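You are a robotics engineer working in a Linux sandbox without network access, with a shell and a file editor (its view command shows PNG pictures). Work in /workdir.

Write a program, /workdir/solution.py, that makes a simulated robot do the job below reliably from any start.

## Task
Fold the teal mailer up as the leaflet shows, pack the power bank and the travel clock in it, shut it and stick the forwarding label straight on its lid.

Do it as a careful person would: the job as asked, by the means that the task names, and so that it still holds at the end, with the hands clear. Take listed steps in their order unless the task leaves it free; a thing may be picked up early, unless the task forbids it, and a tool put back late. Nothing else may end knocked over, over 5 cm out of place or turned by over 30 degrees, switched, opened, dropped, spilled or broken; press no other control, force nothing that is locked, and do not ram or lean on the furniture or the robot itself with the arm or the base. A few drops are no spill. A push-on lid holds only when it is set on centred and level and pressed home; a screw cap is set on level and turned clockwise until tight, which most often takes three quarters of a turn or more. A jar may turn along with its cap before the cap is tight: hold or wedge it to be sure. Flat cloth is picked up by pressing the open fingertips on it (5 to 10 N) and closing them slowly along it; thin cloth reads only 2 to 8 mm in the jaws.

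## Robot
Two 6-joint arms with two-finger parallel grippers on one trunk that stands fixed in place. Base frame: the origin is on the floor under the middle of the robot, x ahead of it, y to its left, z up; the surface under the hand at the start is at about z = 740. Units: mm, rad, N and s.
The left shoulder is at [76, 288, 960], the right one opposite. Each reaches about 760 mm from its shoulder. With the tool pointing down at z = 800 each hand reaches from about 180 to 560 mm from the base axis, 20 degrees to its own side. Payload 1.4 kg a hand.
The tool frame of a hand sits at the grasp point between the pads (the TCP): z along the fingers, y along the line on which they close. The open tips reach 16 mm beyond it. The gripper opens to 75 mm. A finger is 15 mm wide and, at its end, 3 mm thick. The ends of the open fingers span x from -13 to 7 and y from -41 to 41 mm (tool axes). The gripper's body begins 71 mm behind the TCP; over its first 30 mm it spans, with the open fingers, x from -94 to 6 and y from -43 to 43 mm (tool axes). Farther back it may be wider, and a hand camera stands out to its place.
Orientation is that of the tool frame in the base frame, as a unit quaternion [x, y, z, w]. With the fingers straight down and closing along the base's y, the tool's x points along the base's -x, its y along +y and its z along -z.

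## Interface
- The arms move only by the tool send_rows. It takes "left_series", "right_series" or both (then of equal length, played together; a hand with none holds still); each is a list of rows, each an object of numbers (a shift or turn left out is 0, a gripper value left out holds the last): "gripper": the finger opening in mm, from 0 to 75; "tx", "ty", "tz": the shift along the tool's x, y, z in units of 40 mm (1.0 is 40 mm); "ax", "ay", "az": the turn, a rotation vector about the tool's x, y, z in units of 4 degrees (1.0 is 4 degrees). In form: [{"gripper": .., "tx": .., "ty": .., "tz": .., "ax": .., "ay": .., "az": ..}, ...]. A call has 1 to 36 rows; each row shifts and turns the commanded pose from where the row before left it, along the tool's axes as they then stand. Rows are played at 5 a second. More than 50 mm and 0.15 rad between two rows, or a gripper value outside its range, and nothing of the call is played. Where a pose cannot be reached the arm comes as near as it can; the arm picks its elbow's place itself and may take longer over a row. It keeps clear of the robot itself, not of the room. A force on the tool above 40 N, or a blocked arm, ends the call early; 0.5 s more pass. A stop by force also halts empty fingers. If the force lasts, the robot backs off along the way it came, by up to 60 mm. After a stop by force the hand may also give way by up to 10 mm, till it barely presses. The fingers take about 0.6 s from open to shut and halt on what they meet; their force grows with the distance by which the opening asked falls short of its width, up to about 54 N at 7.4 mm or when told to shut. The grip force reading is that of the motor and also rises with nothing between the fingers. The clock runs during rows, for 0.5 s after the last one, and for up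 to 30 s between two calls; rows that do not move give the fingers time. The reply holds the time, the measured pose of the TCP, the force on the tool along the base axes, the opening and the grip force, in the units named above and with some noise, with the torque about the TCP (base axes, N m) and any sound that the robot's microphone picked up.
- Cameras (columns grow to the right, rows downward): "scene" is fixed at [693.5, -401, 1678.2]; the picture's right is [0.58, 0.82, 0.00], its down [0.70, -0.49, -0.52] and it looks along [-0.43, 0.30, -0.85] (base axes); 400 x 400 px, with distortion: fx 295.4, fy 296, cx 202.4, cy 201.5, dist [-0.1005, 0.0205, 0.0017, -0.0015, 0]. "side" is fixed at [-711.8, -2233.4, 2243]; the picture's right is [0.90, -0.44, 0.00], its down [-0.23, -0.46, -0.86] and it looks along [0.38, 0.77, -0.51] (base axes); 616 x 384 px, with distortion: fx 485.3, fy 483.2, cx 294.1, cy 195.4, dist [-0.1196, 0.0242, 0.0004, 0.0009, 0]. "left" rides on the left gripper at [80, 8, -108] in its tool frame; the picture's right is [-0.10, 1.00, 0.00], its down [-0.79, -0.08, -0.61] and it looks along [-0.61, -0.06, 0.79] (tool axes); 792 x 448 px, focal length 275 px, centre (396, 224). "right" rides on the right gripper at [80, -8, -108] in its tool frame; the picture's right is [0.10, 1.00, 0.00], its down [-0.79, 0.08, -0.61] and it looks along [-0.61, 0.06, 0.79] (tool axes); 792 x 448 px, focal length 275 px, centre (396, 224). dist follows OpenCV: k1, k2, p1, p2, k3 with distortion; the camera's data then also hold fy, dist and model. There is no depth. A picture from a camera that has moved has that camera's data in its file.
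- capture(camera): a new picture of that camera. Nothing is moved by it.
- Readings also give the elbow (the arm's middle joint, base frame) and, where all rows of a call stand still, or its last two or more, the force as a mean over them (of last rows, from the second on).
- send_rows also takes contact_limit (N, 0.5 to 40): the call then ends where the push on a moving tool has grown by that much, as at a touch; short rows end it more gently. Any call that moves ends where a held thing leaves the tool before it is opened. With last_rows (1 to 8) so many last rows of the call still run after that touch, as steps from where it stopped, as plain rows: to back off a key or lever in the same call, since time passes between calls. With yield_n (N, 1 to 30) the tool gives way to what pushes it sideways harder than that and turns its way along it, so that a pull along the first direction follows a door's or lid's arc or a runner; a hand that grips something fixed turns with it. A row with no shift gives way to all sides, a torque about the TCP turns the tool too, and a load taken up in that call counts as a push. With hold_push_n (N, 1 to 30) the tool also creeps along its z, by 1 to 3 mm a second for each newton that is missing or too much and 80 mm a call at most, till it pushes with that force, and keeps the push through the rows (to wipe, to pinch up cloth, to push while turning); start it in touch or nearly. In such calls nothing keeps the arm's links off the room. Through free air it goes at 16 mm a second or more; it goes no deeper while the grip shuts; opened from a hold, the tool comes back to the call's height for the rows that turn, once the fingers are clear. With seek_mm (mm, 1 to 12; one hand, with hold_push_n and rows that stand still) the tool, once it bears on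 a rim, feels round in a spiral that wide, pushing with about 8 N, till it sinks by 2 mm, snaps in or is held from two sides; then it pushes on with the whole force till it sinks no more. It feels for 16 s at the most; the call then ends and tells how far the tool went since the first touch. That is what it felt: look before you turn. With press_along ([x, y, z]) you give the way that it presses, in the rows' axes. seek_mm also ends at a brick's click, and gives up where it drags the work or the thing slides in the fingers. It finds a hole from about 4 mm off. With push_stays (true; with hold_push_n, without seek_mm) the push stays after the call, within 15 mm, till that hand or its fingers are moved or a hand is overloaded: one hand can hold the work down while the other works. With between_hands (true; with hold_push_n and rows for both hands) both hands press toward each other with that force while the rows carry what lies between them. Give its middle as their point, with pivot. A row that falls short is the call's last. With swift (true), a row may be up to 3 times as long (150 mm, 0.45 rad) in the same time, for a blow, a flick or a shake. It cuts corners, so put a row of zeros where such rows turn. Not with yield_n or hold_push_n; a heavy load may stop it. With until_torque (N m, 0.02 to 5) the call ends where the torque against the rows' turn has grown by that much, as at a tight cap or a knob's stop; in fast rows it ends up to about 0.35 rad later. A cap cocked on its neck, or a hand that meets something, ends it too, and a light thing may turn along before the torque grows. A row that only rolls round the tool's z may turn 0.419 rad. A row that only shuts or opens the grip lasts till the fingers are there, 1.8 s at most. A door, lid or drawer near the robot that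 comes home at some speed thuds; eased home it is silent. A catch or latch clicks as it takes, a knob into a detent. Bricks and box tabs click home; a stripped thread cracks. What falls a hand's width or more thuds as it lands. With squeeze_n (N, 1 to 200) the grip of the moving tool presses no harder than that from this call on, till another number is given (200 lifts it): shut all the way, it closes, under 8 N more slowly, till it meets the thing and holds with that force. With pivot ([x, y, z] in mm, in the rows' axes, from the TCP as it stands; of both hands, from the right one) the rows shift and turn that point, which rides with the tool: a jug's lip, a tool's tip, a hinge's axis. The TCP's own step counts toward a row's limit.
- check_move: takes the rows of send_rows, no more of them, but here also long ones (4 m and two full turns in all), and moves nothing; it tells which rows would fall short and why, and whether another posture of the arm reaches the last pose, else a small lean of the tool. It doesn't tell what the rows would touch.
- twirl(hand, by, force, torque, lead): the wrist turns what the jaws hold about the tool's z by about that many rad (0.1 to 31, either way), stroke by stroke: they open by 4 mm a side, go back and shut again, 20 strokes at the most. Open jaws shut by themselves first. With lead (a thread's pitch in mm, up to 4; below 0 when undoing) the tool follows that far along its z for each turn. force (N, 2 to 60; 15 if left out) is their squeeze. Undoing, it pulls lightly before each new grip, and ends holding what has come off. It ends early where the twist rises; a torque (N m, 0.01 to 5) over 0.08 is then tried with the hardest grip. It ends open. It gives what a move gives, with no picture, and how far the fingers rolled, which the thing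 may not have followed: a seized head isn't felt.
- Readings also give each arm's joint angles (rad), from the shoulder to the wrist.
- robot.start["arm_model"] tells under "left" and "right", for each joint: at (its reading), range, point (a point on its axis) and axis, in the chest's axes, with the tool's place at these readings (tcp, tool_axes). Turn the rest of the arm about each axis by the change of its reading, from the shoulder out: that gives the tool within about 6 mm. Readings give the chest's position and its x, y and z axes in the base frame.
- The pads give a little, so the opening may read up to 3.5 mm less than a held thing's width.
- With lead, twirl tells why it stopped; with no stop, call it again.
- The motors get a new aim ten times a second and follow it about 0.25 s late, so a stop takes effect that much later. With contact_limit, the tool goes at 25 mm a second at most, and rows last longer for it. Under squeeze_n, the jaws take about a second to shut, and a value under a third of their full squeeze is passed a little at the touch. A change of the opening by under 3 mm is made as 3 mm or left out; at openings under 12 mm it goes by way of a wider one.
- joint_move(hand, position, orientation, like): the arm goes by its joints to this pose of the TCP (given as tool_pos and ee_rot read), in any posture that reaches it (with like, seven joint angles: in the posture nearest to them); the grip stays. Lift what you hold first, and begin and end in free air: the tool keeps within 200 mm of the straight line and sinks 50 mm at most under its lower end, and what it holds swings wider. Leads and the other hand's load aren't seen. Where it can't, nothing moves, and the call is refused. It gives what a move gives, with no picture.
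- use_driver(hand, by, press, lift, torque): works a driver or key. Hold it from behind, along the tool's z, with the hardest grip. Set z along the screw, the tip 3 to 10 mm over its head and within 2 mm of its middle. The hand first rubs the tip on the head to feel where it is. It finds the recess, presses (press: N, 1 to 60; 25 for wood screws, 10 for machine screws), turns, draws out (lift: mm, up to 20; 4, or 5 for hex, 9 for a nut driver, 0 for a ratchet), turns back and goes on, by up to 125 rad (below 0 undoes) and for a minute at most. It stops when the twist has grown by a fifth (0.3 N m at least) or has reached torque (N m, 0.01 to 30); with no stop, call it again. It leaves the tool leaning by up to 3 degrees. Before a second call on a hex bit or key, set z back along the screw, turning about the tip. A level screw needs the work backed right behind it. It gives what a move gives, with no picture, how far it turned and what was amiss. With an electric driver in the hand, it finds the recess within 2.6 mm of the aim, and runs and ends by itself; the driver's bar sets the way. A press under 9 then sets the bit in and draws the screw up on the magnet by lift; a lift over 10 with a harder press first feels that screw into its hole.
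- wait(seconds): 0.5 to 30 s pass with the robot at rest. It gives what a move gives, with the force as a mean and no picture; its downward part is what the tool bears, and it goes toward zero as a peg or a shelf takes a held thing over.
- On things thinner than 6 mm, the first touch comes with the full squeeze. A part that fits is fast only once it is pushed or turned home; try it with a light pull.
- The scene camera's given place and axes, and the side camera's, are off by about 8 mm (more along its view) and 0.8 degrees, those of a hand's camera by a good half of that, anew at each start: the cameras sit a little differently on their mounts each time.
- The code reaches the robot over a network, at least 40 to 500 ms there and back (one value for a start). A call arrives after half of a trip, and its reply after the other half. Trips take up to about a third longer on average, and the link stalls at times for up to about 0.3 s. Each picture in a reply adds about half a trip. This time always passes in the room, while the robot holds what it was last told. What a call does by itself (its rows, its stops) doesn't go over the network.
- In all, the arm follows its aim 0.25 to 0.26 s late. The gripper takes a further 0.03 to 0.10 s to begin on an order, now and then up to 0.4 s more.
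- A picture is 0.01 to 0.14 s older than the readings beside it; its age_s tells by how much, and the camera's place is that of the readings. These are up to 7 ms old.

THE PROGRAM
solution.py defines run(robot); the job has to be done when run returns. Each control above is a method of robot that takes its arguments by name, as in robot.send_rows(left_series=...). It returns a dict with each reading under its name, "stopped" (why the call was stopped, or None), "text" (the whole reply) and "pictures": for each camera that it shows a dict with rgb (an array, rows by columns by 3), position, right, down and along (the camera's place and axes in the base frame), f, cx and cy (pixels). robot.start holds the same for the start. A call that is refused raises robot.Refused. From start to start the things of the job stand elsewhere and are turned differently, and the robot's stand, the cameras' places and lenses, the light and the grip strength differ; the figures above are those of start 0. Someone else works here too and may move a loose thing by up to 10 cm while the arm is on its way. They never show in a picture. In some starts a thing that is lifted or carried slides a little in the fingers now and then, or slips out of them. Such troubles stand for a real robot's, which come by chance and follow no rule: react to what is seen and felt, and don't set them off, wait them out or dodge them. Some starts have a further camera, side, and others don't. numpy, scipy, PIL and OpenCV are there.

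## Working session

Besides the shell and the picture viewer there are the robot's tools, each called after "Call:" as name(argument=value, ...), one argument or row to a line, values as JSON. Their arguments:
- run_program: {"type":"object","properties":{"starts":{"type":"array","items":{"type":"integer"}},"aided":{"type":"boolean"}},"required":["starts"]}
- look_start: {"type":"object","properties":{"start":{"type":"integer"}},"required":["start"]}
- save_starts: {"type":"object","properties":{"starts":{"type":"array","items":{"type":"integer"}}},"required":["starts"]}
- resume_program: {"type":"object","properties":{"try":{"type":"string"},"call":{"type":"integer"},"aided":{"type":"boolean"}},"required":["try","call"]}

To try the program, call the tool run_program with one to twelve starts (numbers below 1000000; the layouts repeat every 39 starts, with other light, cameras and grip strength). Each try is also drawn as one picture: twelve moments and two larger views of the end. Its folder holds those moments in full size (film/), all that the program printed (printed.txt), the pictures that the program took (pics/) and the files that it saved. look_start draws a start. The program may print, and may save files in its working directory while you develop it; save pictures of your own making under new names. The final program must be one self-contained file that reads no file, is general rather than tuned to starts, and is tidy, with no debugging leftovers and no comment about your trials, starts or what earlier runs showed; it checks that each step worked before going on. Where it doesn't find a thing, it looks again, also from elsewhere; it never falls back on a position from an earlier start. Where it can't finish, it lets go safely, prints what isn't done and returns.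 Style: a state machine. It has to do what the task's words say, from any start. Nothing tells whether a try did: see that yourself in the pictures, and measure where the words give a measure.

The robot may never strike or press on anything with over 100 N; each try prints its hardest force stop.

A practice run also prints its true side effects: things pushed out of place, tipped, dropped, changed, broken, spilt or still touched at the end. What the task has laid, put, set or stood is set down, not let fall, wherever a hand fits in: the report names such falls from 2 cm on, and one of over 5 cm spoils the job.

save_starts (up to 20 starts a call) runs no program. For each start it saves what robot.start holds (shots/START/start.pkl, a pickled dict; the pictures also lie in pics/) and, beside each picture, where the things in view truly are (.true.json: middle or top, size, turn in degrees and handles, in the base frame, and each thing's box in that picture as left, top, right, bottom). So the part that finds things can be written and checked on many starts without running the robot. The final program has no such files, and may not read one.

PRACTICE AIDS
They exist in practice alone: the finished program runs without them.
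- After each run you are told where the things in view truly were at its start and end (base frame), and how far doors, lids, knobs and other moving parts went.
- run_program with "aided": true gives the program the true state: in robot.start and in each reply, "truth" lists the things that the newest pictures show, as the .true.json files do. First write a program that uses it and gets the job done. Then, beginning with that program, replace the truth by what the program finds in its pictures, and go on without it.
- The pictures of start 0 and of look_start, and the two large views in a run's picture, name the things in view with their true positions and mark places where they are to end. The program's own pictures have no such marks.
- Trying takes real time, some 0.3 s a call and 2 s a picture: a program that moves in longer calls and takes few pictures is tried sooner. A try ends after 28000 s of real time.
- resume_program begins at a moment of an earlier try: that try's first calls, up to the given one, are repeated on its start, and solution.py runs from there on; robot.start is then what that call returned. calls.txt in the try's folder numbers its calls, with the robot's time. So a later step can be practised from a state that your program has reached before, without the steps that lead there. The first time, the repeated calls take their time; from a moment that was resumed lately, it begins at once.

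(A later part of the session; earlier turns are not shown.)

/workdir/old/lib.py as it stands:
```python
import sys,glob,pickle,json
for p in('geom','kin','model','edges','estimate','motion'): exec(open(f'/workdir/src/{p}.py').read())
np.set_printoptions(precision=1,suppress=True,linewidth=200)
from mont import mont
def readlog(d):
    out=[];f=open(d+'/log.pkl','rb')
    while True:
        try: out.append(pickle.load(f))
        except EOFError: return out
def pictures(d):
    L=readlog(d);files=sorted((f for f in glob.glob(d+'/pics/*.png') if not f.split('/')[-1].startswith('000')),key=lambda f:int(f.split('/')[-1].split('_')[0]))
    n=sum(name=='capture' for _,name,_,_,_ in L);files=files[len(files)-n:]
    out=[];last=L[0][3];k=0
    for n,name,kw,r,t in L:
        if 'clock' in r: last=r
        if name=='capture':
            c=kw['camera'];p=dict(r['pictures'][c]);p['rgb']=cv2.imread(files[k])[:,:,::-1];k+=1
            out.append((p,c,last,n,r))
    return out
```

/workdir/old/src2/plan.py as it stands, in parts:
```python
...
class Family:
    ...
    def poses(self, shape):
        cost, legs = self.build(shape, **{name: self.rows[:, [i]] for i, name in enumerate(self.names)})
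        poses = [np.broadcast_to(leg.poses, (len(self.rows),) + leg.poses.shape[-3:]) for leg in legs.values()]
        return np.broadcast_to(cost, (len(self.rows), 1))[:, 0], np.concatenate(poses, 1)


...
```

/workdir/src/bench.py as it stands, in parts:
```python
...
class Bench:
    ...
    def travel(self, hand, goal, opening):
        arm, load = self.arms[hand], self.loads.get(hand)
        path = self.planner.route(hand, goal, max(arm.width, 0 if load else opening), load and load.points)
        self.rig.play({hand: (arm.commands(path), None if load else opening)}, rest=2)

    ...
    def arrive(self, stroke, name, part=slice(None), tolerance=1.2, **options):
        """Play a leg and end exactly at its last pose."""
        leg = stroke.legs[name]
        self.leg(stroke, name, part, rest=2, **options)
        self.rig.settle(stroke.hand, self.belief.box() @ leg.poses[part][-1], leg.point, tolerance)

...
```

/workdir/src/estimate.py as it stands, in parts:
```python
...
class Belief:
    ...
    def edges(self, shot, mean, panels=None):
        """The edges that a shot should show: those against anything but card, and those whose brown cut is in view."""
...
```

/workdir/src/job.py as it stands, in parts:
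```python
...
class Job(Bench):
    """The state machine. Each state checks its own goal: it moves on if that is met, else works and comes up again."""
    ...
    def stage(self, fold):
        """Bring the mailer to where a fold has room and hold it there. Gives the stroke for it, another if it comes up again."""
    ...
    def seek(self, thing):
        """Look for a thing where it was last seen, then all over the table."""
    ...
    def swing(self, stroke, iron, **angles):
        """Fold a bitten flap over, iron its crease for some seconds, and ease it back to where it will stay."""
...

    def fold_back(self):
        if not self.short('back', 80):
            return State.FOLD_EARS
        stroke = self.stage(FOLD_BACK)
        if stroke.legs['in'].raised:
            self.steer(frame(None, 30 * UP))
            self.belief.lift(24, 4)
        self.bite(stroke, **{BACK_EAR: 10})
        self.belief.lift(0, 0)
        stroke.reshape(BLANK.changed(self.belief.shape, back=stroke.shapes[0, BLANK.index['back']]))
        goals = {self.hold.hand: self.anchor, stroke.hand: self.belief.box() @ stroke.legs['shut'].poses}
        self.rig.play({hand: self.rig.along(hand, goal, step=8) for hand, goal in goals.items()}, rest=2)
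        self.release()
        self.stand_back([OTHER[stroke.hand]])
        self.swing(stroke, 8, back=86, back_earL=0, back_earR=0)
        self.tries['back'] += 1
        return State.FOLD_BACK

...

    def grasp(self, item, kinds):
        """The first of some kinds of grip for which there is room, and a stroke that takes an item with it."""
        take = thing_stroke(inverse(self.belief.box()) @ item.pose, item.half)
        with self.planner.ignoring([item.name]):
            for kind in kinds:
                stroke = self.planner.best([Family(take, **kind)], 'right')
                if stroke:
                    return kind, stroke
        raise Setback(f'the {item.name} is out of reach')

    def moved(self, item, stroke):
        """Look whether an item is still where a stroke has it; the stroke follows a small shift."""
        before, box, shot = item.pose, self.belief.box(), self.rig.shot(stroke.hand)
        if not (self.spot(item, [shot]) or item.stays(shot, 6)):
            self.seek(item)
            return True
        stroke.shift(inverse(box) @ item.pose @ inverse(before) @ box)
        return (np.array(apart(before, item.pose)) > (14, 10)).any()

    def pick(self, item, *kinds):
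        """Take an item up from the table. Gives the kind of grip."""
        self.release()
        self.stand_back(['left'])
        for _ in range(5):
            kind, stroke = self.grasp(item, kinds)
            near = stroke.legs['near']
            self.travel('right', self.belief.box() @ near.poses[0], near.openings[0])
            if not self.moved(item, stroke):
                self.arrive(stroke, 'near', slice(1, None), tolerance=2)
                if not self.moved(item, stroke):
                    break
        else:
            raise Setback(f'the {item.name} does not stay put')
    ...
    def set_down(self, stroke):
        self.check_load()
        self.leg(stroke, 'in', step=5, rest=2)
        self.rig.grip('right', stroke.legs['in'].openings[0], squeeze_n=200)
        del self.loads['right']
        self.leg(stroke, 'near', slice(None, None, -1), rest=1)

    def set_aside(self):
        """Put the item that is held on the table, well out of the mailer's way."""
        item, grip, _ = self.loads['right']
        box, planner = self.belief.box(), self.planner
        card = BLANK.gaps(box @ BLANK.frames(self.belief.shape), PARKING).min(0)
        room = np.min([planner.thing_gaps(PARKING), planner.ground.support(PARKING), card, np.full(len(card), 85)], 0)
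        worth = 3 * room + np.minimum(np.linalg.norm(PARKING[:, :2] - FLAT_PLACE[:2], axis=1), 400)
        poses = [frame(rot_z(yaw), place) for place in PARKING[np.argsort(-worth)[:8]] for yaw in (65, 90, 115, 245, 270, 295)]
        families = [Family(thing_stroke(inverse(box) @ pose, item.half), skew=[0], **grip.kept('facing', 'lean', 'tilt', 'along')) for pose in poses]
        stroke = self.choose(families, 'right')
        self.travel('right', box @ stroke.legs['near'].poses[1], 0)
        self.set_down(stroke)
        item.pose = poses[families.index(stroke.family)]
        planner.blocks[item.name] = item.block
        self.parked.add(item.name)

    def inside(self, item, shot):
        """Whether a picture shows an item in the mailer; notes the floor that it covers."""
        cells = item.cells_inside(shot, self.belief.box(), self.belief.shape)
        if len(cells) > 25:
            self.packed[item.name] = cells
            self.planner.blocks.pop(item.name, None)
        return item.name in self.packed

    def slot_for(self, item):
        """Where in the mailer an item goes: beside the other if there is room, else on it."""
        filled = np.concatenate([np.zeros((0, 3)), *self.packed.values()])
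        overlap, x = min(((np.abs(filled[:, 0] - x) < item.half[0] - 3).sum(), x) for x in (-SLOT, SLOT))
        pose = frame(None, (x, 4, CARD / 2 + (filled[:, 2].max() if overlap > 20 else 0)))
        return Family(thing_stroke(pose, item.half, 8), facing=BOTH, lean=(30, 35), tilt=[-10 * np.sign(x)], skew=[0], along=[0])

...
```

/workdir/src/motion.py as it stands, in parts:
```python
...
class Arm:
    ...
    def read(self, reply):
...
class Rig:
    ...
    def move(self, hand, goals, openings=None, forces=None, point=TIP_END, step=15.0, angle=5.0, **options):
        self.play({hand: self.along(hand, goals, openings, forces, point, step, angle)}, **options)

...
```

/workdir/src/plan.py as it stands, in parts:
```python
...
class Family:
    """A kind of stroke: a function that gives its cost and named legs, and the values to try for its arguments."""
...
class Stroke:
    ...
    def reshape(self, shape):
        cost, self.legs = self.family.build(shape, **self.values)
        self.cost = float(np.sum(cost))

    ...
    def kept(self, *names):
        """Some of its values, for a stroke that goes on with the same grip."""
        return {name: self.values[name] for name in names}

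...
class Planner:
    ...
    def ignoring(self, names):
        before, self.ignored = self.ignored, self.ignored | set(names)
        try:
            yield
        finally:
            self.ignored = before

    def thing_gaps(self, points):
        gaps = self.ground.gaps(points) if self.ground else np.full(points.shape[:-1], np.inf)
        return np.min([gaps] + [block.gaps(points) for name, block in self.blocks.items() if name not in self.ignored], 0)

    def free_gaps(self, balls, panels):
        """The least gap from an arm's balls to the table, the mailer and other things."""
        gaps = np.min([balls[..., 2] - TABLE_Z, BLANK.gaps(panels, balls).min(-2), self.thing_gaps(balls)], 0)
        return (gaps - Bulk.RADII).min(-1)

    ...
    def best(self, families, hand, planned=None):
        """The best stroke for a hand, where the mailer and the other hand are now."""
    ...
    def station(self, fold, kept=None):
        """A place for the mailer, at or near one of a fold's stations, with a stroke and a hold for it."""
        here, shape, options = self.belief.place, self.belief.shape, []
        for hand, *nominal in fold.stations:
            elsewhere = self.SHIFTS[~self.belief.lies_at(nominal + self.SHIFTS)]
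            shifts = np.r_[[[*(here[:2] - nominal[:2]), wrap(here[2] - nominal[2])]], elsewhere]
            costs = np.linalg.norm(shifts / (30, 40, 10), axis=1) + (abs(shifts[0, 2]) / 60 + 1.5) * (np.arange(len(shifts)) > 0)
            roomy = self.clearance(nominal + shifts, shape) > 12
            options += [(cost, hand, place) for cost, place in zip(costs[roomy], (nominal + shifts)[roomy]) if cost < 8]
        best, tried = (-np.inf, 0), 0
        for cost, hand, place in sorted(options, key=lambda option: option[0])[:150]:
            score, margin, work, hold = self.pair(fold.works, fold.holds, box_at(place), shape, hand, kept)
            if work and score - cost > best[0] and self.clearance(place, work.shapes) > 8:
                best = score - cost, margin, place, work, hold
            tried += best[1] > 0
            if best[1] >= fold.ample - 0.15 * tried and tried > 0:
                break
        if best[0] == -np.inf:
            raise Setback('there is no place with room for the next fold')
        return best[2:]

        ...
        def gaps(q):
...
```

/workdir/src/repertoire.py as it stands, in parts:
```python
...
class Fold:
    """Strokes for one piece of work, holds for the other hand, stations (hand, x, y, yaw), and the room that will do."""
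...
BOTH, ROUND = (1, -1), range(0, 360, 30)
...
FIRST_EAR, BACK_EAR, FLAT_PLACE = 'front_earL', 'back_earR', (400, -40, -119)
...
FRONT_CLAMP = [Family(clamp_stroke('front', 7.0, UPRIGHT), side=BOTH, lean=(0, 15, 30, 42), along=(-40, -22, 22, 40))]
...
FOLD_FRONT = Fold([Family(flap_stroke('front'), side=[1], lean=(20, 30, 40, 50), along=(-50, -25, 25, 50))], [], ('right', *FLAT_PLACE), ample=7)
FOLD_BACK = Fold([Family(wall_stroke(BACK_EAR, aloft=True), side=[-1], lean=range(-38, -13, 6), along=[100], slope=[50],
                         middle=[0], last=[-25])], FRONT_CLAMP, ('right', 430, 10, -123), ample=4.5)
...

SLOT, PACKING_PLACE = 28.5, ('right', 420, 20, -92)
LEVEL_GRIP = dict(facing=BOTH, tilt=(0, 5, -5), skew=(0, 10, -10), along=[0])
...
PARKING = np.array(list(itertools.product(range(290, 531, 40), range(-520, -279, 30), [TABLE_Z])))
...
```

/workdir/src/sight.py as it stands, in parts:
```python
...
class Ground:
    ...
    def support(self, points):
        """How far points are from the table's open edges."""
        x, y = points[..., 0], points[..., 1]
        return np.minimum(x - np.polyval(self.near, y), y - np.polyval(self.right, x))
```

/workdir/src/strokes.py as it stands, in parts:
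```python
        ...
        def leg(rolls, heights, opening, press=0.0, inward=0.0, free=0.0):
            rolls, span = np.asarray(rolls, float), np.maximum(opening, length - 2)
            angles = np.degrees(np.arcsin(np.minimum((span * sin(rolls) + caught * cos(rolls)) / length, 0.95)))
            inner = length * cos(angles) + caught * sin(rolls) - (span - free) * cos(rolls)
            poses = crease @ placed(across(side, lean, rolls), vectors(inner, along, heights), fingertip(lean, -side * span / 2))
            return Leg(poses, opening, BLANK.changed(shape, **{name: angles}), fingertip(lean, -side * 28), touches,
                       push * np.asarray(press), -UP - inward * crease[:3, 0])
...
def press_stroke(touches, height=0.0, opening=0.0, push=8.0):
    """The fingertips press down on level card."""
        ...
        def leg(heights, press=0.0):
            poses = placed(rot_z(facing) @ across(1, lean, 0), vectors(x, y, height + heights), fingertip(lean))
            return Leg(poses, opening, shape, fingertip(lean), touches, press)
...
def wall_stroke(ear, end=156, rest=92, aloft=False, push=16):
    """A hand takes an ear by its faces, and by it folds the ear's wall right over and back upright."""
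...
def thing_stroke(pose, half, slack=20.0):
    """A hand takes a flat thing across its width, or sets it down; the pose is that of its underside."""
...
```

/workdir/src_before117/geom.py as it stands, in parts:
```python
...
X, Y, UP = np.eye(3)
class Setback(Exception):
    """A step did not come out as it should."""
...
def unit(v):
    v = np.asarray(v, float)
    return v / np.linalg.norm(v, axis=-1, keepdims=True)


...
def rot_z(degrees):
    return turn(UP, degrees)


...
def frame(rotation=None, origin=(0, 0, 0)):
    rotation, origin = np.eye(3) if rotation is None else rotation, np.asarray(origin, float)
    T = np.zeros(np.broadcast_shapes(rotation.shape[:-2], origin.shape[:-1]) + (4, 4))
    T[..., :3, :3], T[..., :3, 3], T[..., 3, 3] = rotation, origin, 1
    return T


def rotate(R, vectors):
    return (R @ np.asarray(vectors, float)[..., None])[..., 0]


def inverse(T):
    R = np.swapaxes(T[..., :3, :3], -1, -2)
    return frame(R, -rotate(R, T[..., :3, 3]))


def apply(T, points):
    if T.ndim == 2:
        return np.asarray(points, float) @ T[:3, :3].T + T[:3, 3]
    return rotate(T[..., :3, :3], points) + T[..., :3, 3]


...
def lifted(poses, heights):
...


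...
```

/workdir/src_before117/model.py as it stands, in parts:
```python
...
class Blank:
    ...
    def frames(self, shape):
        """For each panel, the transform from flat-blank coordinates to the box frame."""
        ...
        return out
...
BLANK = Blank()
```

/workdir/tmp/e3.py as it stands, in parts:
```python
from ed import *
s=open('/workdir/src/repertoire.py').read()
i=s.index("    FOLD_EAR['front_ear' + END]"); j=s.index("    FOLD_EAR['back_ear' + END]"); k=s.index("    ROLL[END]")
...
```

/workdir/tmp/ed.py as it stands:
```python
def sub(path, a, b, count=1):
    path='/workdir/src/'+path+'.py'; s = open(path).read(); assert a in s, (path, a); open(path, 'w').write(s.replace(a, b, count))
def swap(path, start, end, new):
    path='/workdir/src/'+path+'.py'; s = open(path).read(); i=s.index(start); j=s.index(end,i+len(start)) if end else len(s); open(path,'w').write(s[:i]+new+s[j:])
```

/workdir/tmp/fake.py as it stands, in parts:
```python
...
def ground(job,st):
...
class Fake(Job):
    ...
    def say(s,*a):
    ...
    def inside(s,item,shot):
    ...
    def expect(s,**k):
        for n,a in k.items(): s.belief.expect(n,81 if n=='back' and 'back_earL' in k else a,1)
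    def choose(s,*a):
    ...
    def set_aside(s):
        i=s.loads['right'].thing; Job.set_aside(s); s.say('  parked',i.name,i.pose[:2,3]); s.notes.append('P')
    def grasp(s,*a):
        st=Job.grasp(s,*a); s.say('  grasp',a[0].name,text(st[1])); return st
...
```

```bash
cd /workdir && ls -d runs/*_start0 runs/*_start39 runs/*_start22 runs/*_start61 2>/dev/null | tail -8; for d in $(ls -d runs/1*_start39 runs/1*_start0 2>/dev/null| tail -4); do echo $d; grep -E "^==|XX|!!" $d/dev.txt | tail -8 | cut -c1-160; ls $d | grep ck_ | tr '\n' ' '; done; cat tmp/ck.py; cat src/dev.py
```

```text
runs/093_start39
runs/094_start0
runs/095_start0
runs/096_start0
from lib import *
_d=os.getcwd(); os.chdir('/workdir/tmp'); exec(compile(open('/workdir/src/dev.py').read(),'dev.py','exec')); os.chdir(_d)
def loadck(run,call):
    d=glob.glob(f'/workdir/runs/{run}*')[0]; L=Loader(open(f'{d}/ck_{call}.pkl','rb')); L.robot=None; n,truth,dd=L.load()
    j=Job.__new__(Job); j.__dict__.update(dd); j.truth=truth; j.dir=d; return j
def shots_of(j,d=None,first=0,last=9999):
    out={}
    for p,c,r,n,rr in pictures(d or j.dir):
        if c in HANDS and first<=n<=last:
            for a in j.arms.values(): a.read(r); a.resync()
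            s=Shot(j.arms[c],j.arms[c].q,[a.balls[0] for a in j.arms.values()],cv2.GaussianBlur(np.ascontiguousarray(p['rgb']),(0,0),.7)); s.truth={t['name']:t for t in rr.get('truth',[])}; out[n]=s
    return out
from builtins import print


import pickle, time, sys, os, warnings, traceback
np.set_printoptions(precision=1, suppress=True, linewidth=200)
DEV = open('dev.txt', 'w')
G = globals()

class Log:
    def __init__(s, robot, n=0):
        s.robot = robot; s.start = robot.start; s.Refused = robot.Refused; s.n = n; s.truth = {}
        s.f = open('log.pkl', 'wb'); s.dump('start', {}, robot.start)
    def dump(s, name, kw, r):
        r = dict(r); r['pictures'] = {c: {k: v for k, v in p.items() if k != 'rgb'} for c, p in r.get('pictures', {}).items()}
        s.now = {t['name']: t for t in r.get('truth', [])}; s.truth.update(s.now); s.clock = r.get('clock', getattr(s, 'clock', 0))
        pickle.dump((s.n, name, kw, r, time.time()), s.f); s.f.flush()
        for l in r.get('text', '').split('\n'):
            if 'short' in l or 'stopped' in l or 'hear' in l or 'left the' in l: print('   !!', s.n, l[:150], file=DEV, flush=True)
    def __getattr__(s, name):
        def call(**kw):
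            s.n += 1
            r = getattr(s.robot, name)(**kw); s.dump(name, kw, r); return r
        return call

SHORT = {'teal mailer ' + k: v for k, v in {'front wall': 'front', 'back wall': 'back', 'lid': 'lid', 'tuck flap': 'tuck', **{f'{a} {b}': c + d for a, d in (('left', 'L'), ('right', 'R')) for b, c in (('front ear', 'front_ear'), ('back ear', 'back_ear'), ('lid wing', 'wing'), ('outer wall', 'outer'), ('wall top', 'top'), ('inner wall', 'inner'))}}.items()}
def mailer(now):
    m, t = now.get('teal mailer'), now.get('teal mailer inside top')
    return m or (t and dict(t, tilt=t.get('tilt', 0), centre=[round(v) for v in t['centre'] - rot_z(t['yaw']) @ (0, 4, 2)])) or {}
def brief(k): return k.replace('ront', '').replace('ack', '').replace('_ear', 'e').replace('uter', '').replace('nner', '').replace('top', 't').replace('ing', '')
def true_angles(log): return {SHORT[n]: t['now'] for n, t in log.now.items() if n in SHORT}
def registry():
    out = {}
    def walk(key, v):
        if isinstance(v, Family): out.setdefault(key, v)
        elif isinstance(v, Fold): walk(key + ('w',), v.works)
        elif isinstance(v, list): [walk(key + (i,), x) for i, x in enumerate(v)]
        elif isinstance(v, dict): [walk(key + (i,), x) for i, x in v.items()]
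    for k, v in list(G.items()):
        if k.isupper() and k != 'G': walk((k,), v)
    return out
class Saver(pickle.Pickler):
    def persistent_id(s, o):
        if isinstance(o, Family): return next((('f', k) for k, v in registry().items() if v is o), ('none',))
        if isinstance(o, Log): return ('robot',)
        if isinstance(o, type) and G.get(o.__name__) is o: return ('g', o.__name__)
class Loader(pickle.Unpickler):
    def persistent_load(s, p): return registry()[p[1]] if p[0] == 'f' else G[p[1]] if p[0] == 'g' else s.robot if p[0] == 'robot' else None
def text(st): return st.hand[0] + ' ' + ' '.join(f'{k}={v[0]:.0f}' for k, v in st.values.items()) + f' m={st.margin:.0f}' if st else '-'

class Dev(Job):
    SPY = False
    def say(s, *a): print(s.rig.robot.n, *a, file=DEV, flush=True)
    def save(s, name=None):
        log = s.rig.robot; d = {k: v for k, v in s.__dict__.items() if k != 'troubles' and not callable(v)}; s.rig.__dict__.pop('play', None)
        Saver(open(f'ck_{name or log.n}.pkl', 'wb')).dump((log.n, log.truth, d))
    @classmethod
    def load(cls, robot, path):
        log = Log(robot); L = Loader(open(path, 'rb')); L.robot = log; log.n, log.truth, d = L.load()
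        s = cls.__new__(cls); s.__dict__.update(d); [s.__dict__.setdefault(k, None) for k in ('latest', 'staged')]; s.planner.__dict__.setdefault('failures', Counter()); s.rig.__dict__.setdefault('clicks', 0); [a.read(robot.start) for a in s.arms.values() if not hasattr(a, 'friction') and setattr(a, 'friction', a.model.friction(a.q))]; s.troubles = Setback, robot.Refused; return s
    def step(s, state):
        s.state = state; s.save(); s.say('==', state.name, f'cpu {time.process_time():.0f} clock {s.rig.robot.clock:.0f}')
        if state.name in STOP or s.visits[State.RECOVER] >= PATIENCE and state is State.RECOVER: return State.DONE
        def wrapped(f):
            def g():
                try: return f()
                except s.troubles as e:
                    s.say('XX', e, ' '.join(f'{x.name}:{x.lineno}' for x in traceback.extract_tb(e.__traceback__)[1:] if x.name not in ('g', 'call'))); s.spy('at trouble', force=True); raise
            return g
        name = state.name.lower(); setattr(s, name, wrapped(getattr(s, name)))
        try: return Job.step(s, state)
        finally: delattr(s, name)
    def status(s):
        log = s.rig.robot; m = mailer(log.now); t = true_angles(log); b = s.belief; out = f'{b.place}'
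        if m: out += f" d{np.r_[b.place[:2] - m['centre'][:2], wrap(b.place[2] - m['yaw'])].round()}" + (f" TILT {m['tilt']}" if m['tilt'] > 2 else '') + (f" t{b.mean[b.PLACE][2:5] - (741.4, 0, 0)}" if np.abs(b.mean[b.PLACE][3:5]).max() > .9 else '')
        for k in BLANK.names:
            done = k[-1] in s.rolled and k[:4] != 'wing' and abs(t.get(k, 90) - 90) < 12 and abs(b.angle(k) - 90) < 12
            if (abs(b.angle(k)) > 5 or abs(t.get(k, 0)) > 5) and not done: out += f' {brief(k)}={b.angle(k):.0f}' + '?' * int(b.doubt(k) > 3) + (f'({t[k]:.0f})' if k in t and abs(t[k] - b.angle(k)) > 3 else '')
        return out
    def spy(s, tag, hand=None, force=False):
        if (s.SPY is True or s.state.name in (s.SPY or ()) or force) and 'truth' in s.rig.robot.start:
            log = s.rig.robot; log.capture(camera='scene'); m = mailer(log.now)
            s.say('  spy', tag, *([apply(inverse(s.belief.box()) @ s.arms[hand].tool, TIP_END), 'w', s.arms[hand].width, 'F', s.belief.box()[:3, :3].T @ s.arms[hand].force] if hand else []), m.get('centre'), m.get('yaw'), m.get('tilt'),
                  ' '.join(f'{brief(k)}={v:.0f}' for k, v in sorted(true_angles(log).items()) if abs(v) > 5.5 and not (k[-1] in s.rolled and k[:4] != 'wing')), s.true_label() if 'LABEL' in s.state.name else '')
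    def learn(s, shots, *a, **k):
        f = s.belief.interpret; keep = []
        s.belief.interpret = lambda *a: keep.append(f(*a)) or keep[0]
        try: ok = Job.learn(s, shots, *a, **k)
        finally: del s.belief.interpret
        a = np.concatenate([e.agreement() for e in keep[0][2]])
        s.say('  look', shots[0].hand[0], len(a), f'{a.mean():.2f}' if len(a) else '', s.status() if ok else 'NO'); return ok
    def choose(s, *a):
        st = Job.choose(s, *a); s.say(' stroke', text(st)); return st
    def grasp(s, *a):
        st = Job.grasp(s, *a); s.say(' grasp', text(st[1])); return st
    def take(s, hold):
        if not hold.same(s.hold): s.say(' take', text(hold))
        Job.take(s, hold)
    def carry(s, place, *a):
        b = s.belief.place; Job.carry(s, place, *a); s.say(' carry', b, place, s.belief.place)
    def drag(s, place):
        s.say(' drag', s.belief.place, place); Job.drag(s, place)
    def leg(s, stroke, name, *a, **k):
        Job.leg(s, stroke, name, *a, **k)
        if name not in ('near', 'leave'): s.spy(name, stroke.hand)
    def press(s, stroke, name, **k):
        Job.press(s, stroke, name, **k); s.spy(name, stroke.hand)
    def watch(s, hand):
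        play = s.rig.play
        def spied(*a, **k):
            r = play(*a, **k); s.spy(str(k), hand); return r
        s.rig.play = spied
    def follow(s, stroke, name, *a, **k):
        o = Job.follow(s, stroke, name, *a, **k); s.spy(f'{name} o{s.belief.box()[:3, :3].T @ o}', stroke.hand); return o
    def spot(s, thing, shots):
        ok = Job.spot(s, thing, shots); T = s.rig.robot.truth.get(thing.name)
        if len(shots) == 1: s.say('  spot', thing.name, *([thing.pose[:2, 3], round(heading(thing.pose[:3, 0]))] if ok else ['NO']), *([T['centre'], T['yaw']] if T else []))
        return ok
    def inside(s, item, shot):
        ok = Job.inside(s, item, shot); s.say('  inside', item.name, len(s.packed.get(item.name, [])), s.packed[item.name].mean(0) if ok else ''); return ok
    def see_label(s, *a):
        e = Job.see_label(s, *a)
        s.say('  label', *([] if e is None else [e[:2, 3], round(heading(e[:3, 0]), 1)]), 'true', s.true_label()); return e
    def true_label(s):
        log = s.rig.robot; l, m = log.now.get('forwarding label'), mailer(log.now)
        return f"{apply(inverse(frame(rot_z(m['yaw']), m['centre'])), l['centre'])} {wrap(2 * (l['yaw'] - m['yaw'])) / 2}" if l and m else ''
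    def chart(s, shots):
        Job.chart(s, shots); T = s.rig.robot.truth
        for t in s.items + [s.label]: s.say('  thing', t.name, *([] if t.pose is None else [t.pose[:2, 3], round(heading(t.pose[:3, 0]))]), *([T[t.name]['centre'], T[t.name]['yaw']] if t.name in T else []))
        s.say('  ground', np.polyval(s.planner.ground.near, [-400, 400]), np.polyval(s.planner.ground.right, [400, 650]))

STOP, RESUME, PATIENCE = [], None, 0
def print(*a, file=None, **k):
    if file: __import__('builtins').print(*a, file=file, **k)
def trial(job): job.run()
def run(robot):
    try:
        job = Dev.load(robot, RESUME) if RESUME else Dev(Log(robot))
        trial(job); job.say('end', f'cpu {time.process_time():.0f} clock {job.rig.robot.clock:.0f}')
    except Exception: print(''.join(l for l in traceback.format_exc().splitlines(True) if not l.strip().startswith(('~', '^')))[-1200:], file=DEV, flush=True)
```

```bash
cd /workdir/tmp && cat lay.py && export OMP_NUM_THREADS=1 OPENBLAS_NUM_THREADS=1 && python3 lay.py 0 22 17 37 && sed -n '/class Ground/,/^class [A-Z]/p' ../src/sight.py
```

```text
from fake import *
def draw(j,places=(),shape=None,title=''):
    g=j.planner.ground; im=np.zeros(g.room.shape+(3,),np.uint8); im[g.room>0]=(150,190,215)
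    cells=np.moveaxis(np.indices(g.room.shape),0,-1)*6+g.CORNER; im[(g.support(cells)<0)&(g.room>0)]=(90,90,90)
    k=2; im=cv2.resize(im,None,fx=k,fy=k,interpolation=cv2.INTER_NEAREST)
    px=lambda P:np.round((np.asarray(P)[...,:2]-g.CORNER)/6*k)[...,::-1].astype(np.int32)
    for n,b in j.planner.blocks.items():
        cv2.fillPoly(im,[px(apply(b.pose,b.half*np.array([(1,1,0),(1,-1,0),(-1,-1,0),(-1,1,0)])))],{'f':(40,40,40),'p':(255,255,255),'t':(0,0,255)}[n[0]])
    for place,col in zip([j.belief.place,*places],[(140,140,0),(0,200,0),(255,0,255),(255,0,0)]):
        for p in px(rim_at(np.array(place,float),j.belief.shape if shape is None else shape)): cv2.circle(im,tuple(map(int,p)),1,col,-1)
    for x in range(200,801,100): cv2.circle(im,tuple(map(int,px((x,0)))),2,(0,0,0),-1)
    im=np.ascontiguousarray(im[::-1,::-1][20:,60:-40]); cv2.putText(im,title,(5,20),0,.7,(0,255,255),2); return im
if __name__=='__main__':
    ims=[draw(Fake(int(n),False),title=n) for n in sys.argv[1:]]
    while len(ims)%3: ims.append(0*ims[0])
    cv2.imwrite('a.png',np.vstack([np.hstack(ims[i:i+3]) for i in range(0,len(ims),3)]))
class Ground:
    """Where the table is bare. Its near and right edges are open; whatever else bounds it is tall, and leans back like the leaflet."""
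    CELL, CORNER = 6.0, np.array([60.0, -780.0])

    def __init__(self, shots, panels, blocks):
        cells = np.moveaxis(np.indices((150, 260)), 0, -1) * self.CELL + self.CORNER
        points = vectors(cells[..., 0], cells[..., 1], TABLE_Z)
        bare = np.zeros(cells.shape[:2], bool)
        for shot in shots:
            seen = apply(inverse(shot.camera), points)
            bare |= shot.lens.shows(seen) & Colours(sample(shot.image, shot.lens.project(seen))).table & ~shot.hidden(seen)
        labels = ndimage.label(ndimage.binary_opening(bare, iterations=2))[0]
        bare = (labels > 0) & (np.bincount(labels[30:110, 55:205].ravel(), minlength=labels.max() + 1)[labels] > 100)
        covered = (BLANK.gaps(panels, points.reshape(-1, 3)).min(0) < 15).reshape(bare.shape)
        for block in blocks:
            covered |= block.gaps(points) < 45
        self.near = self.edge(cells[:, 58:202], bare[:, 58:202], covered[:, 58:202])
        self.right = self.edge(*(np.swapaxes(part[55:105], 0, 1) for part in (cells[..., ::-1], bare, covered)))
        free = ndimage.binary_closing(bare | covered, iterations=3) | (self.support(points) < 40) & (points[..., 1] < 500)
        self.room = self.CELL * ndimage.distance_transform_edt(ndimage.binary_fill_holes(free))

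    @staticmethod
    def edge(cells, bare, covered):
        """Slope and intercept of the line at which the bare cells begin, from the columns in which nothing covers it."""
        first, columns = bare.argmax(0), np.arange(bare.shape[1])
        plain = bare.any(0) & ~covered[np.maximum(first - 3, 0), columns]
        if plain.sum() < 8:
            raise Setback('the edges of the table were not found')
        slope, intercept = siegelslopes(*cells[first, columns][plain].T)
        return slope, intercept

    def gaps(self, points):
        feet = points[..., :2] - 0.4 * np.clip(points[..., 2:] - TABLE_Z, 0, 250) * X[:2]
        cell = np.clip(np.round((feet - self.CORNER) / self.CELL), 0, np.subtract(self.room.shape, 1)).astype(int)
        return self.room[cell[..., 0], cell[..., 1]] - self.CELL

    def support(self, points):
        """How far points are from the table's open edges."""
        x, y = points[..., 0], points[..., 1]
        return np.minimum(x - np.polyval(self.near, y), y - np.polyval(self.right, x))
```

View /workdir/tmp/a.png

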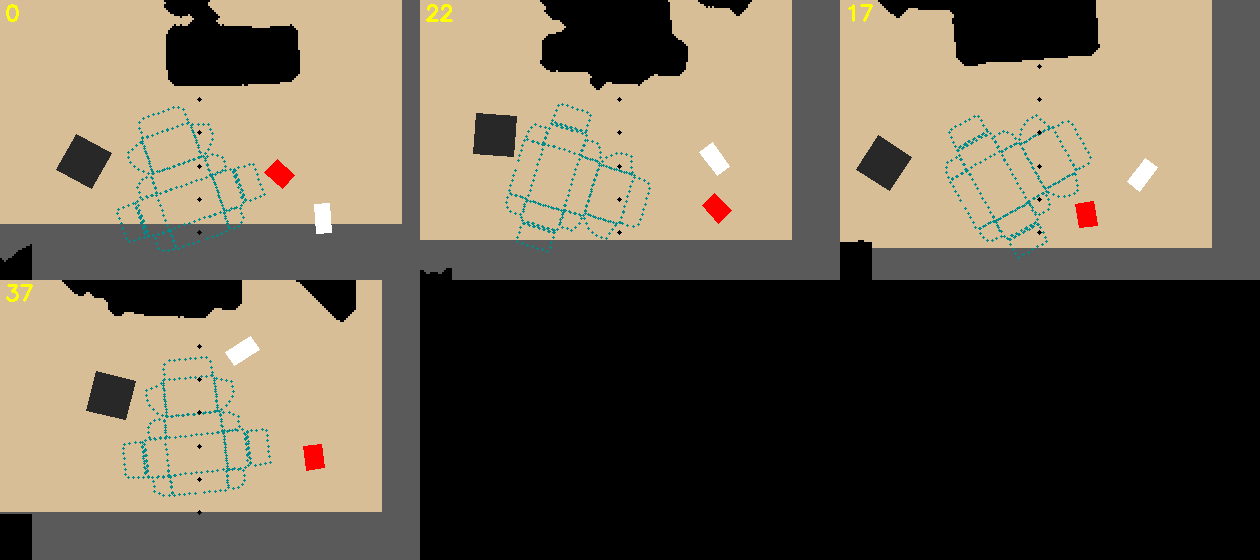

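```bash
cd /workdir/tmp && grep -n "class Setback" -A4 ../src/*.py; sed -n '/class Thing/,/^class Ground/p' ../src/sight.py; cat l4.py
```

```text
../src/geom.py:24:class Setback(Exception):
../src/geom.py-25-    """A step did not come out as it should."""
../src/geom.py-26-
../src/geom.py-27-
../src/geom.py-28-# ---------------------------------------------------------------- frames (4 x 4, singly or stacked)
class Thing:
    """A flat thing with rounded corners, known by its colour and size. Its pose is that of its underside."""
    WAYS = np.array(arc(0, 0, 1, 0, 345, 24))

    def __init__(self, name, size, colour, rounding):
        self.name, self.half, self.colour, self.pose = name, np.array(size) / 2, colour, None
        outline, bevel = np.sign(self.WAYS + 1e-9) * (self.half[:2] - rounding) + rounding * self.WAYS, rounding / 2
        self.rings = np.array([vectors(*(outline - inset * self.WAYS).T, z)
                               for inset, z in ((bevel, size[2]), (0, size[2] - bevel), (0, bevel))])

    @property
    def block(self):
        return Block(self.pose @ frame(None, self.half * UP), self.half)

    def points_in(self, tool):
        """Points of its outline in a tool's frame."""
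        return apply(inverse(tool) @ self.pose, self.rings[::2, ::2].reshape(-1, 3))

    def put(self, pose):
        """Give it a new pose, turned by half a turn if that is nearer to the last one."""
        self.pose = pose @ frame(rot_z(180 * (self.pose is not None and self.pose[:3, 0] @ pose[:3, 0] < 0)))

    def cells_inside(self, shot, box, shape):
        """The cells of the mailer's floor over which a picture shows its colour."""
        cells = np.array(list(itertools.product(range(-72, 73, 4), range(-48, 49, 4), [2 * self.half[2]])))
        seen = apply(inverse(shot.camera) @ box, cells)
        plain = BLANK.cast(BLANK.frames(shape), (inverse(box) @ shot.camera)[:3, 3], cells).min(0) > 1
        own = getattr(Colours(sample(shot.image, shot.lens.project(seen)[None])), self.colour)[0]
        return cells[plain & own & shot.lens.shows(seen) & ~shot.hidden(seen)]

    def stays(self, shot, least=0):
        """Whether a picture shows its colour all round the inside of its top's outline, at so many points at least."""
        ring = self.WAYS / np.abs(self.WAYS).max(1, keepdims=True) * (self.half[:2] - 5)
        seen = apply(inverse(shot.camera) @ self.pose, vectors(*ring.T, 2 * self.half[2]))
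        own = getattr(Colours(sample(shot.image, shot.lens.project(seen)[None])), self.colour)[0]
        plain = shot.lens.shows(seen) & ~shot.hidden(seen)
        return plain.sum() >= least and (plain & ~own).sum() <= 0.3 * plain.sum()

    def find(self, shot, z, around, hinge=None):
        """Seek it at a height, with some kind of colour around it. Gives its doubt (mm) and pose for each match.

        If it sags from a hinge, the pose is the one that it would have if it did not.
        """
        colours, matches = Colours(shot.image), []
        own = getattr(colours, self.colour)
        near = cv2.dilate(own.astype(np.uint8), np.ones((15, 15))) > 0
        mask = cv2.morphologyEx((own | colours.white & near).astype(np.uint8), cv2.MORPH_CLOSE, np.ones((5, 5)))
        for contour in cv2.findContours(mask, cv2.RETR_EXTERNAL, cv2.CHAIN_APPROX_NONE)[0]:
            contour = contour[:, 0]
            middle, size, _ = cv2.minAreaRect(shot.on_level(contour, z + 2 * self.half[2])[:, :2].astype(np.float32))
            middle = np.array([*middle, z])
            if len(contour) < 40 or not 0.3 < np.prod(size) / np.prod(2 * self.half[:2]) < 3.5:
                continue
            extents = contour @ self.WAYS.T
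            beyond = contour[extents.argmax(0)] + 4 * self.WAYS
            depth, steepness = apply(inverse(shot.camera), middle)[2], unit(shot.camera[:3, 3] - middle)[2]
            points = depth * shot.lens.rays(beyond)
            plain = shot.lens.shows(points, 1) & ~shot.hidden(points)
            columns, rows = beyond[plain].astype(int).T
            if steepness > 0.35 and plain.sum() >= 14 and getattr(colours, around)[rows, columns].mean() > 0.25:
                scale = depth / shot.lens.focal[0]
                miss, pose = self.match(shot, middle, extents.max(0) + 0.5, plain, scale, hinge)
                if miss < 1.5 + 0.8 * scale:
                    matches.append(((miss + scale + 0.15 * (~plain).sum()) / steepness ** 2, pose))
        return matches

    def match(self, shot, middle, extents, plain, scale, hinge):
        """Fit its outline to a patch's extents. Its sides may or may not be part of the patch."""
        usual = np.zeros(0) if hinge is None else 0.25 * cross(UP, unit(middle - hinge))[:2]

        def pose(place):
            return frame(rot_z(place[2]), (place[0], place[1], middle[2]))

        def misses(place):
            sag = np.eye(4) if hinge is None else placed(rot_exp([*place[3:], 0]), hinge, hinge)
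            reach = (shot.pixels(apply(sag @ pose(place), self.rings)) @ self.WAYS.T).max(1)
            top, whole = reach[:2].max(0), reach.max(0)
            return np.r_[scale * (np.clip(extents, top, whole) - extents + 0.1 * (whole - extents))[plain], 6 * (place[3:] - usual)]
        fit = min((least_squares(misses, (*middle[:2], yaw, *usual), loss='soft_l1', max_nfev=20) for yaw in (0, 60, 120)),
                  key=lambda fit: fit.cost)
        return np.sqrt(np.mean(fit.fun ** 2)), pose(fit.x)


class Ground:
from why import *
from fake import Fake
for n in range(39):
    j=Fake(n,False); P=j.planner; j.belief.put((420,-30,-130),1,1)
    for k,v in dict(front=90,back=90,lid=90,tuck=90,wingL=90,wingR=90,**{a+e:90 for a in ('outer','top','inner','front_ear','back_ear') for e in 'LR'}).items(): j.belief.expect(k,v,1)
    for i in j.items: del P.blocks[i.name]
    ss=P.strokes(j.peeling(),j.belief.box(),j.belief.shape,['left'],count=30,limit=300)
    ok=next(((s,l) for s in ss for l in [P.best(j.laying(s),'left')] if l),None)
    if not ok or min(ok[0].margin,ok[1].margin)<7: print(n,j.label.pose[:2,3],round(heading(j.label.pose[:3,0])),len(ss),*(map(text,ok) if ok else ['NONE']))
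    if not ok:
        why(j,j.peeling(),'left',6)
        for s in ss[:3]: print(text(s)); why(j,j.laying(s),'left',1)
```

```bash
cd /workdir/tmp && cp -r ../src ../src_before123 && cat > e4.py <<'EOF'
from ed import *
sub('geom','''    """A step did not come out as it should."""
''','''    """A step did not come out as it should."""


class NoRoom(Setback):
    """A step cannot be made as things stand."""
''')
sub('plan',"raise Setback('there is no place with room for the next fold')","raise NoRoom('there is no place with room for the next fold')")
swap('repertoire','FOLD_BACK = Fold(','NUDGE = ','''RAISE_BACK, FOLD_BACK = (Fold([Family(wall_stroke(BACK_EAR, *angles, aloft=True), side=[-1], lean=range(-38, -13, 6), along=[100], slope=[50],
                                      middle=[0], last=[-25])], FRONT_CLAMP, ('right', 430, 10, -123), ample=4.5) for angles in ((108, 52), (156, 92)))
''')
sub('job','''        stroke = self.stage(FOLD_BACK)
''','''        try:
            stroke, iron, rest = self.stage(FOLD_BACK), 8, 86
        except NoRoom:
            stroke, iron, rest = self.stage(RAISE_BACK), 0, 45
''')
sub('job','''        self.swing(stroke, 8, back=86, back_earL=0, back_earR=0)
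        self.tries['back'] += 1
''','''        self.swing(stroke, iron, back=rest, back_earL=0, back_earR=0)
        self.tries['back'] += iron > 0
''')
sub('job','''    def fold_back(self):
''','''    def fold_back(self):
        """Where the flat lid leaves no room to iron the crease, the wall is raised half way first."""
''')
swap('job','    def grasp(self, item, kinds):','    def moved(','''    def grasp(self, item, kinds):
        """The first of some kinds of grip for which there is room, and a stroke that takes an item with it."""
        for _ in range(4):
            take = thing_stroke(inverse(self.belief.box()) @ item.pose, item.half)
            with self.planner.ignoring([item.name]):
                strokes = [self.planner.best([Family(take, **kind)], 'right') for kind in kinds]
                for kind, stroke in zip(kinds, strokes):
                    if stroke and stroke.margin > 2:
                        return kind, stroke
                self.draw_out(item)
            self.seek(item)
        raise Setback(f'the {item.name} is out of reach')

    def draw_out(self, item):
        """Drag an item that cannot be grasped where it lies toward open table, under the fingertips."""
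        box, top = self.belief.box(), apply(item.pose, 2 * item.half * UP)
        x, y, z = apply(inverse(box), top)
        stroke = self.choose([Family(press_stroke((), z, 24.0, 6.0), x=[x], y=[y], facing=ROUND, lean=(0, 15, 30, 45))], 'right')
        near, press = stroke.legs['near'], stroke.legs['press']
        shifts = np.linspace(10, 100, 10)[:, None, None] * rotate(rot_z(np.arange(0, 360, 15)), X)
        room = self.planner.table_room((top + shifts).reshape(-1, 3)).reshape(10, -1)
        shifts = shifts[:, np.argmax(np.minimum(room, 60).mean(0) - 0.15 * np.linalg.norm(top + shifts[-1] - PARKING.mean(0), axis=1))]
        self.travel('right', box @ near.poses[0], near.openings[0])
        if not self.moved(item, stroke):
            self.arrive(stroke, 'near', slice(1, None), tolerance=2)
            self.leg(stroke, 'press', rest=1)
            self.rig.move('right', frame(None, shifts) @ box @ press.poses[-1], None, press.forces[-1] + 3 * unit(shifts[0]), press.point, step=6, rest=2)
            self.rig.move('right', lifted(self.arms['right'].tool, [3, 12, 50]))
            item.pose = frame(None, shifts[-1]) @ item.pose
            self.planner.blocks[item.name] = item.block

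''')
swap('job','    def set_aside(self):','    def inside(','''    def set_aside(self):
        """Put the item that is held on the table, well out of the mailer's way and where it can be taken up for packing."""
        item, grip, _ = self.loads['right']
        box, planner, options = self.belief.box(), self.planner, []
        kinds = dict(skew=[0], **grip.kept('facing', 'lean', 'tilt', 'along')), dict(LEVEL_GRIP, lean=PACKING_LEANS[:1])
        room = np.minimum(planner.table_room(PARKING), 85)
        worth = 3 * room + np.minimum(np.linalg.norm(PARKING[:, :2] - FLAT_PLACE[:2], axis=1), 400)
        for rank, place in enumerate(PARKING[np.argsort(-worth)[:(room > 55).sum()]]):
            for pose in frame(rot_z(np.array([65, 90, 115, 245, 270, 295])), place):
                down, up = (planner.best([Family(thing_stroke(inverse(box) @ pose, item.half), **kind)], 'right') for kind in kinds)
                if down:
                    options.append((min(down.score, up.score if up else -50) - 0.3 * rank, down, pose))
            if rank > 5 and any(score > 0 for score, _, _ in options):
                break
        if not options:
            raise Setback(f'there is no room to set the {item.name} down')
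        _, stroke, pose = max(options, key=lambda option: option[0])
        self.travel('right', box @ stroke.legs['near'].poses[1], 0)
        self.set_down(stroke)
        item.pose = pose
        planner.blocks[item.name] = item.block
        self.parked.add(item.name)

''')
sub('job','lean=(30, 35), tilt=[-10','lean=PACKING_LEANS, tilt=[-10')
sub('repertoire',"SLOT, PACKING_PLACE = 28.5, ('right', 420, 20, -92)","SLOT, PACKING_PLACE, PACKING_LEANS = 28.5, ('right', 420, 20, -92), (30, 35)")
sub('plan','''    def free_gaps(self, balls, panels):''','''    def table_room(self, points):
        """How far points on the table are from the mailer, other things and the open edges."""
        card = BLANK.gaps(self.belief.box() @ BLANK.frames(self.belief.shape), points).min(0)
        return np.min([self.thing_gaps(points), self.ground.support(points), card], 0)

    def free_gaps(self, balls, panels):''')
EOF
python3 e4.py && cat > e5.py <<'EOF'
from ed import *
s=open('fake.py').read()
s=s.replace("    def grasp(s,*a):","    def draw_out(s,i): b=i.pose[:2,3]; Job.draw_out(s,i); s.say('  drawn',i.name,b,i.pose[:2,3]); s.notes.append('D')\n    def grasp(s,*a):").replace("81 if n=='back' and 'back_earL' in k else a","81 if n=='back' and a==86 else a")
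open('fake.py','w').write(s)
EOF
python3 e5.py; cat g1.py | head -8; export OMP_NUM_THREADS=1 OPENBLAS_NUM_THREADS=1; (STOP=FOLD_EARS python3 fake.py -v 0 > o1.txt 2>&1 &  STOP=FOLD_EARS python3 fake.py -v 37 > o2.txt 2>&1; wait); cut -c1-170 o1.txt | tail -22; cut -c1-170 o2.txt
```

```text
from lib import *
def truths(s):
    T={}
    for cam in ('scene','side','left','right'):
        f=f'/workdir/shots/{s}/pics/000_{cam}.true.json'
        if os.path.exists(f):
            for t in json.load(open(f))['things']: T.setdefault(t['name'],t)
    return T
== RAISE_FRONT 8s 35
  drag [ 370.  -40. -131.] [ 310.  -75. -131.] [ 310.  -75. -131.]
  take r x=80 y=0 facing=150 lean=10 m=10
  stroke l side=1 lean=40 along=98 slope=45 middle=0 last=0 m=5
== RAISE_FRONT 13s 56
== FOLD_FRONT 13s 56
  drag [ 310.  -75. -131.] [ 400.  -75. -143.] [ 400.  -75. -143.]
  stroke r side=1 lean=20 along=-25 m=12
== FOLD_FRONT 19s 73
== FOLD_BACK 19s 73
  grasp power bank r facing=-1 lean=-10 tilt=0 skew=0 along=15 m=16
  parked power bank [ 450. -460.]
  take l side=-1 lean=15 along=-40 m=12
  carry [ 400.  -75. -143.] [ 340.  -95. -111.] [ 340.  -95. -111.]
  stroke r side=-1 lean=-26 along=100 slope=50 middle=0 last=-25 m=6
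== FOLD_BACK 30s 104
  take l side=-1 lean=15 along=-40 m=37
  carry [ 340.  -95. -111.] [ 430.   10. -111.] [ 430.   10. -111.]
  stroke r side=-1 lean=-32 along=100 slope=50 middle=0 last=-25 m=8
== FOLD_BACK 32s 127
== FOLD_EARS 32s 127
0 31s calls 127+27 rows 1596 {'P': 2, 'd': 5, 't': 3, 's': 2} {} 
== RAISE_EAR 1s 2
  stroke r x=169 y=292 facing=180 lean=45 m=7
  drawn power bank [ 685. -129.] [ 614.3 -199.7]
  grasp power bank r facing=-1 lean=45 tilt=0 skew=18 along=0 m=16
  parked power bank [ 290. -460.]
  drag [377.   9. -84.] [ 400.  -40. -119.] [ 400.  -40. -119.]
  stroke l side=1 lean=10 along=78 m=12
== RAISE_EAR 6s 31
== RAISE_FRONT 6s 31
  grasp travel clock r facing=-1 lean=25 tilt=0 skew=0 along=0 m=20
  parked travel clock [ 490. -430.]
  drag [ 400.  -40. -119.] [ 370. -110. -119.] [ 370. -110. -119.]
  take r x=80 y=0 facing=150 lean=10 m=17
  stroke l side=1 lean=40 along=98 slope=45 middle=0 last=0 m=11
== RAISE_FRONT 11s 63
== FOLD_FRONT 11s 63
  drag [ 370. -110. -119.] [ 400.  -40. -119.] [ 400.  -40. -119.]
  stroke r side=1 lean=40 along=-50 m=6
== FOLD_FRONT 15s 80
== FOLD_BACK 15s 80
  take l side=1 lean=15 along=-40 m=12
  carry [ 400.  -40. -119.] [ 460.  -25. -123.] [ 460.  -25. -123.]
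  stroke r side=-1 lean=-26 along=100 slope=50 middle=0 last=-25 m=5
== FOLD_BACK 17s 104
== FOLD_EARS 17s 104
37 16s calls 104+22 rows 1273 {'D': 1, 'P': 2, 'd': 3, 't': 2, 's': 1} {} 
```

```bash
cd /workdir/tmp && export OMP_NUM_THREADS=1 OPENBLAS_NUM_THREADS=1; python3 -c "
from ed import *
sub('repertoire','lean=range(-30, 31, 10), slope=(25, 35, 45, 55, 62, 70)','lean=(-60, -45, -30, -20, -10, 0, 10, 20, 30, 45, 60), slope=(25, 35, 45, 55, 62, 70)')"; (timeout 500 python3 fake.py 17 29 22 > o1.txt 2>&1 &  timeout 500 python3 l4.py > o2.txt 2>&1; wait); cut -c1-200 o1.txt o2.txt
```

```text
17 52s calls 371+63 rows 3357 {'P': 2, 'd': 4, 't': 12, 's': 9} {} PEEL_LABEL: the left hand has no room to take the label and lay it peel_label
29 56s calls 414+71 rows 3873 {'P': 2, 'd': 4, 't': 17, 's': 8} {} 
22 60s calls 448+77 rows 4278 {'P': 2, 'd': 5, 't': 19, 's': 11} {} 
4 [298. 472.] 161 1 NONE
   l side=1 lean=45 slope=70 along=42 m=2 | 2 in spare j2@0; 2 shut spare j2@0; 3 peel spare j2@0
   l side=1 lean=45 slope=62 along=42 m=-3 | -3 in spare j2@0; -3 shut spare j2@0; -2 peel spare j2@0
   l side=-1 lean=-45 slope=70 along=42 m=-5 | -5 near body; -4 peel spare j2@0; -4 shut spare j2@2
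   l side=1 lean=60 slope=70 along=42 m=-6 | -6 in spare j2@0; -6 shut spare j2@0; -6 peel spare j2@0
   l side=1 lean=45 slope=55 along=42 m=-7 | -7 in spare j2@0; -7 shut spare j2@0; -7 peel spare j2@0
   l side=-1 lean=-60 slope=70 along=42 m=-8 | -8 in body; -8 shut body; -5 peel body
l side=1 lean=45 slope=70 along=42 m=2
   l slope=25 side=1 lean=45 along=42 m=-18 | -18 out spare j5@3; -14 out urged; -14 out body
5 [374. 431.] 165 30 l side=1 lean=20 slope=62 along=42 m=15 l slope=35 side=1 lean=20 along=42 m=5
17 [368. 493.] 147 0 NONE
   l side=1 lean=60 slope=70 along=-42 m=-17 | -17 near room@0 arm1; -7 lift room@2 arm1; 5 in room@0 arm1
   l side=-1 lean=-60 slope=62 along=42 m=-22 | -22 in spare j3@0; -22 shut spare j3@0; -21 peel spare j3@0
   l side=1 lean=60 slope=70 along=42 m=-23 | -23 near room@0 finger13; 3 lift room@3 palm2; 3 shut spare j2@1
   l side=1 lean=60 slope=62 along=42 m=-23 | -23 near room@0 finger13; -6 lift room@3 finger13; 0 peel spare j2@0
   l side=-1 lean=-60 slope=70 along=42 m=-24 | -24 near spare j5@0; -22 lift spare j5@3; -20 peel spare j5@0
   l side=-1 lean=-60 slope=45 along=-42 m=-25 | -25 lift room@1 palm23; -25 near room@0 palm23; -21 lift spare j5@3
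23 [397. 482.] 172 21 NONE
   l side=1 lean=60 slope=70 along=42 m=20 | 20 shut room@0 finger1; 23 peel room@0 finger1; 26 near spare j2@1
   l side=1 lean=45 slope=62 along=42 m=20 | 20 near room@1 finger13; 21 near spare j2@1; 21 peel spare j2@0
   l side=1 lean=45 slope=70 along=42 m=20 | 20 shut room@0 finger1; 24 peel room@0 finger1; 28 lift room@1 palm2
   l side=-1 lean=-45 slope=70 along=42 m=19 | 19 near spare j5@0; 20 lift spare j5@3; 20 peel spare j5@0
   l side=-1 lean=-45 slope=62 along=42 m=19 | 19 near spare j5@0; 20 lift spare j5@3; 20 peel spare j5@0
   l side=1 lean=60 slope=62 along=42 m=18 | 18 near spare j2@0; 20 peel spare j2@0; 20 shut spare j2@2
l side=1 lean=45 slope=55 along=42 m=14
   l slope=25 side=1 lean=45 along=42 m=-18 | -18 out spare j5@3; -14 out body; -14 out urged
l side=-1 lean=-45 slope=55 along=42 m=13
   l slope=35 side=-1 lean=-45 along=42 m=-19 | -19 out body; -7 down body; 17 out spare j4@3
l side=1 lean=45 slope=62 along=42 m=20
   l slope=25 side=1 lean=45 along=42 m=-18 | -18 out spare j5@3; -14 out body; -14 out urged
32 [524. 448.] 158 30 l side=1 lean=30 slope=45 along=42 m=18 l slope=35 side=1 lean=30 along=42 m=3
```

```bash
cd /workdir/tmp && python3 -c "
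import cv2,numpy as np,os
ims=[]
for n in (4,17,23):
    a=cv2.imread(f'/workdir/shots/{n}/pics/000_scene.png'); b=cv2.imread(f'/workdir/shots/{n}/pics/000_left.png')
    ims.append(np.hstack([cv2.resize(a,(448,448)),b]))
cv2.imwrite('a.png',cv2.resize(np.vstack(ims),None,fx=.85,fy=.85))"
```

```text
(no output)
```

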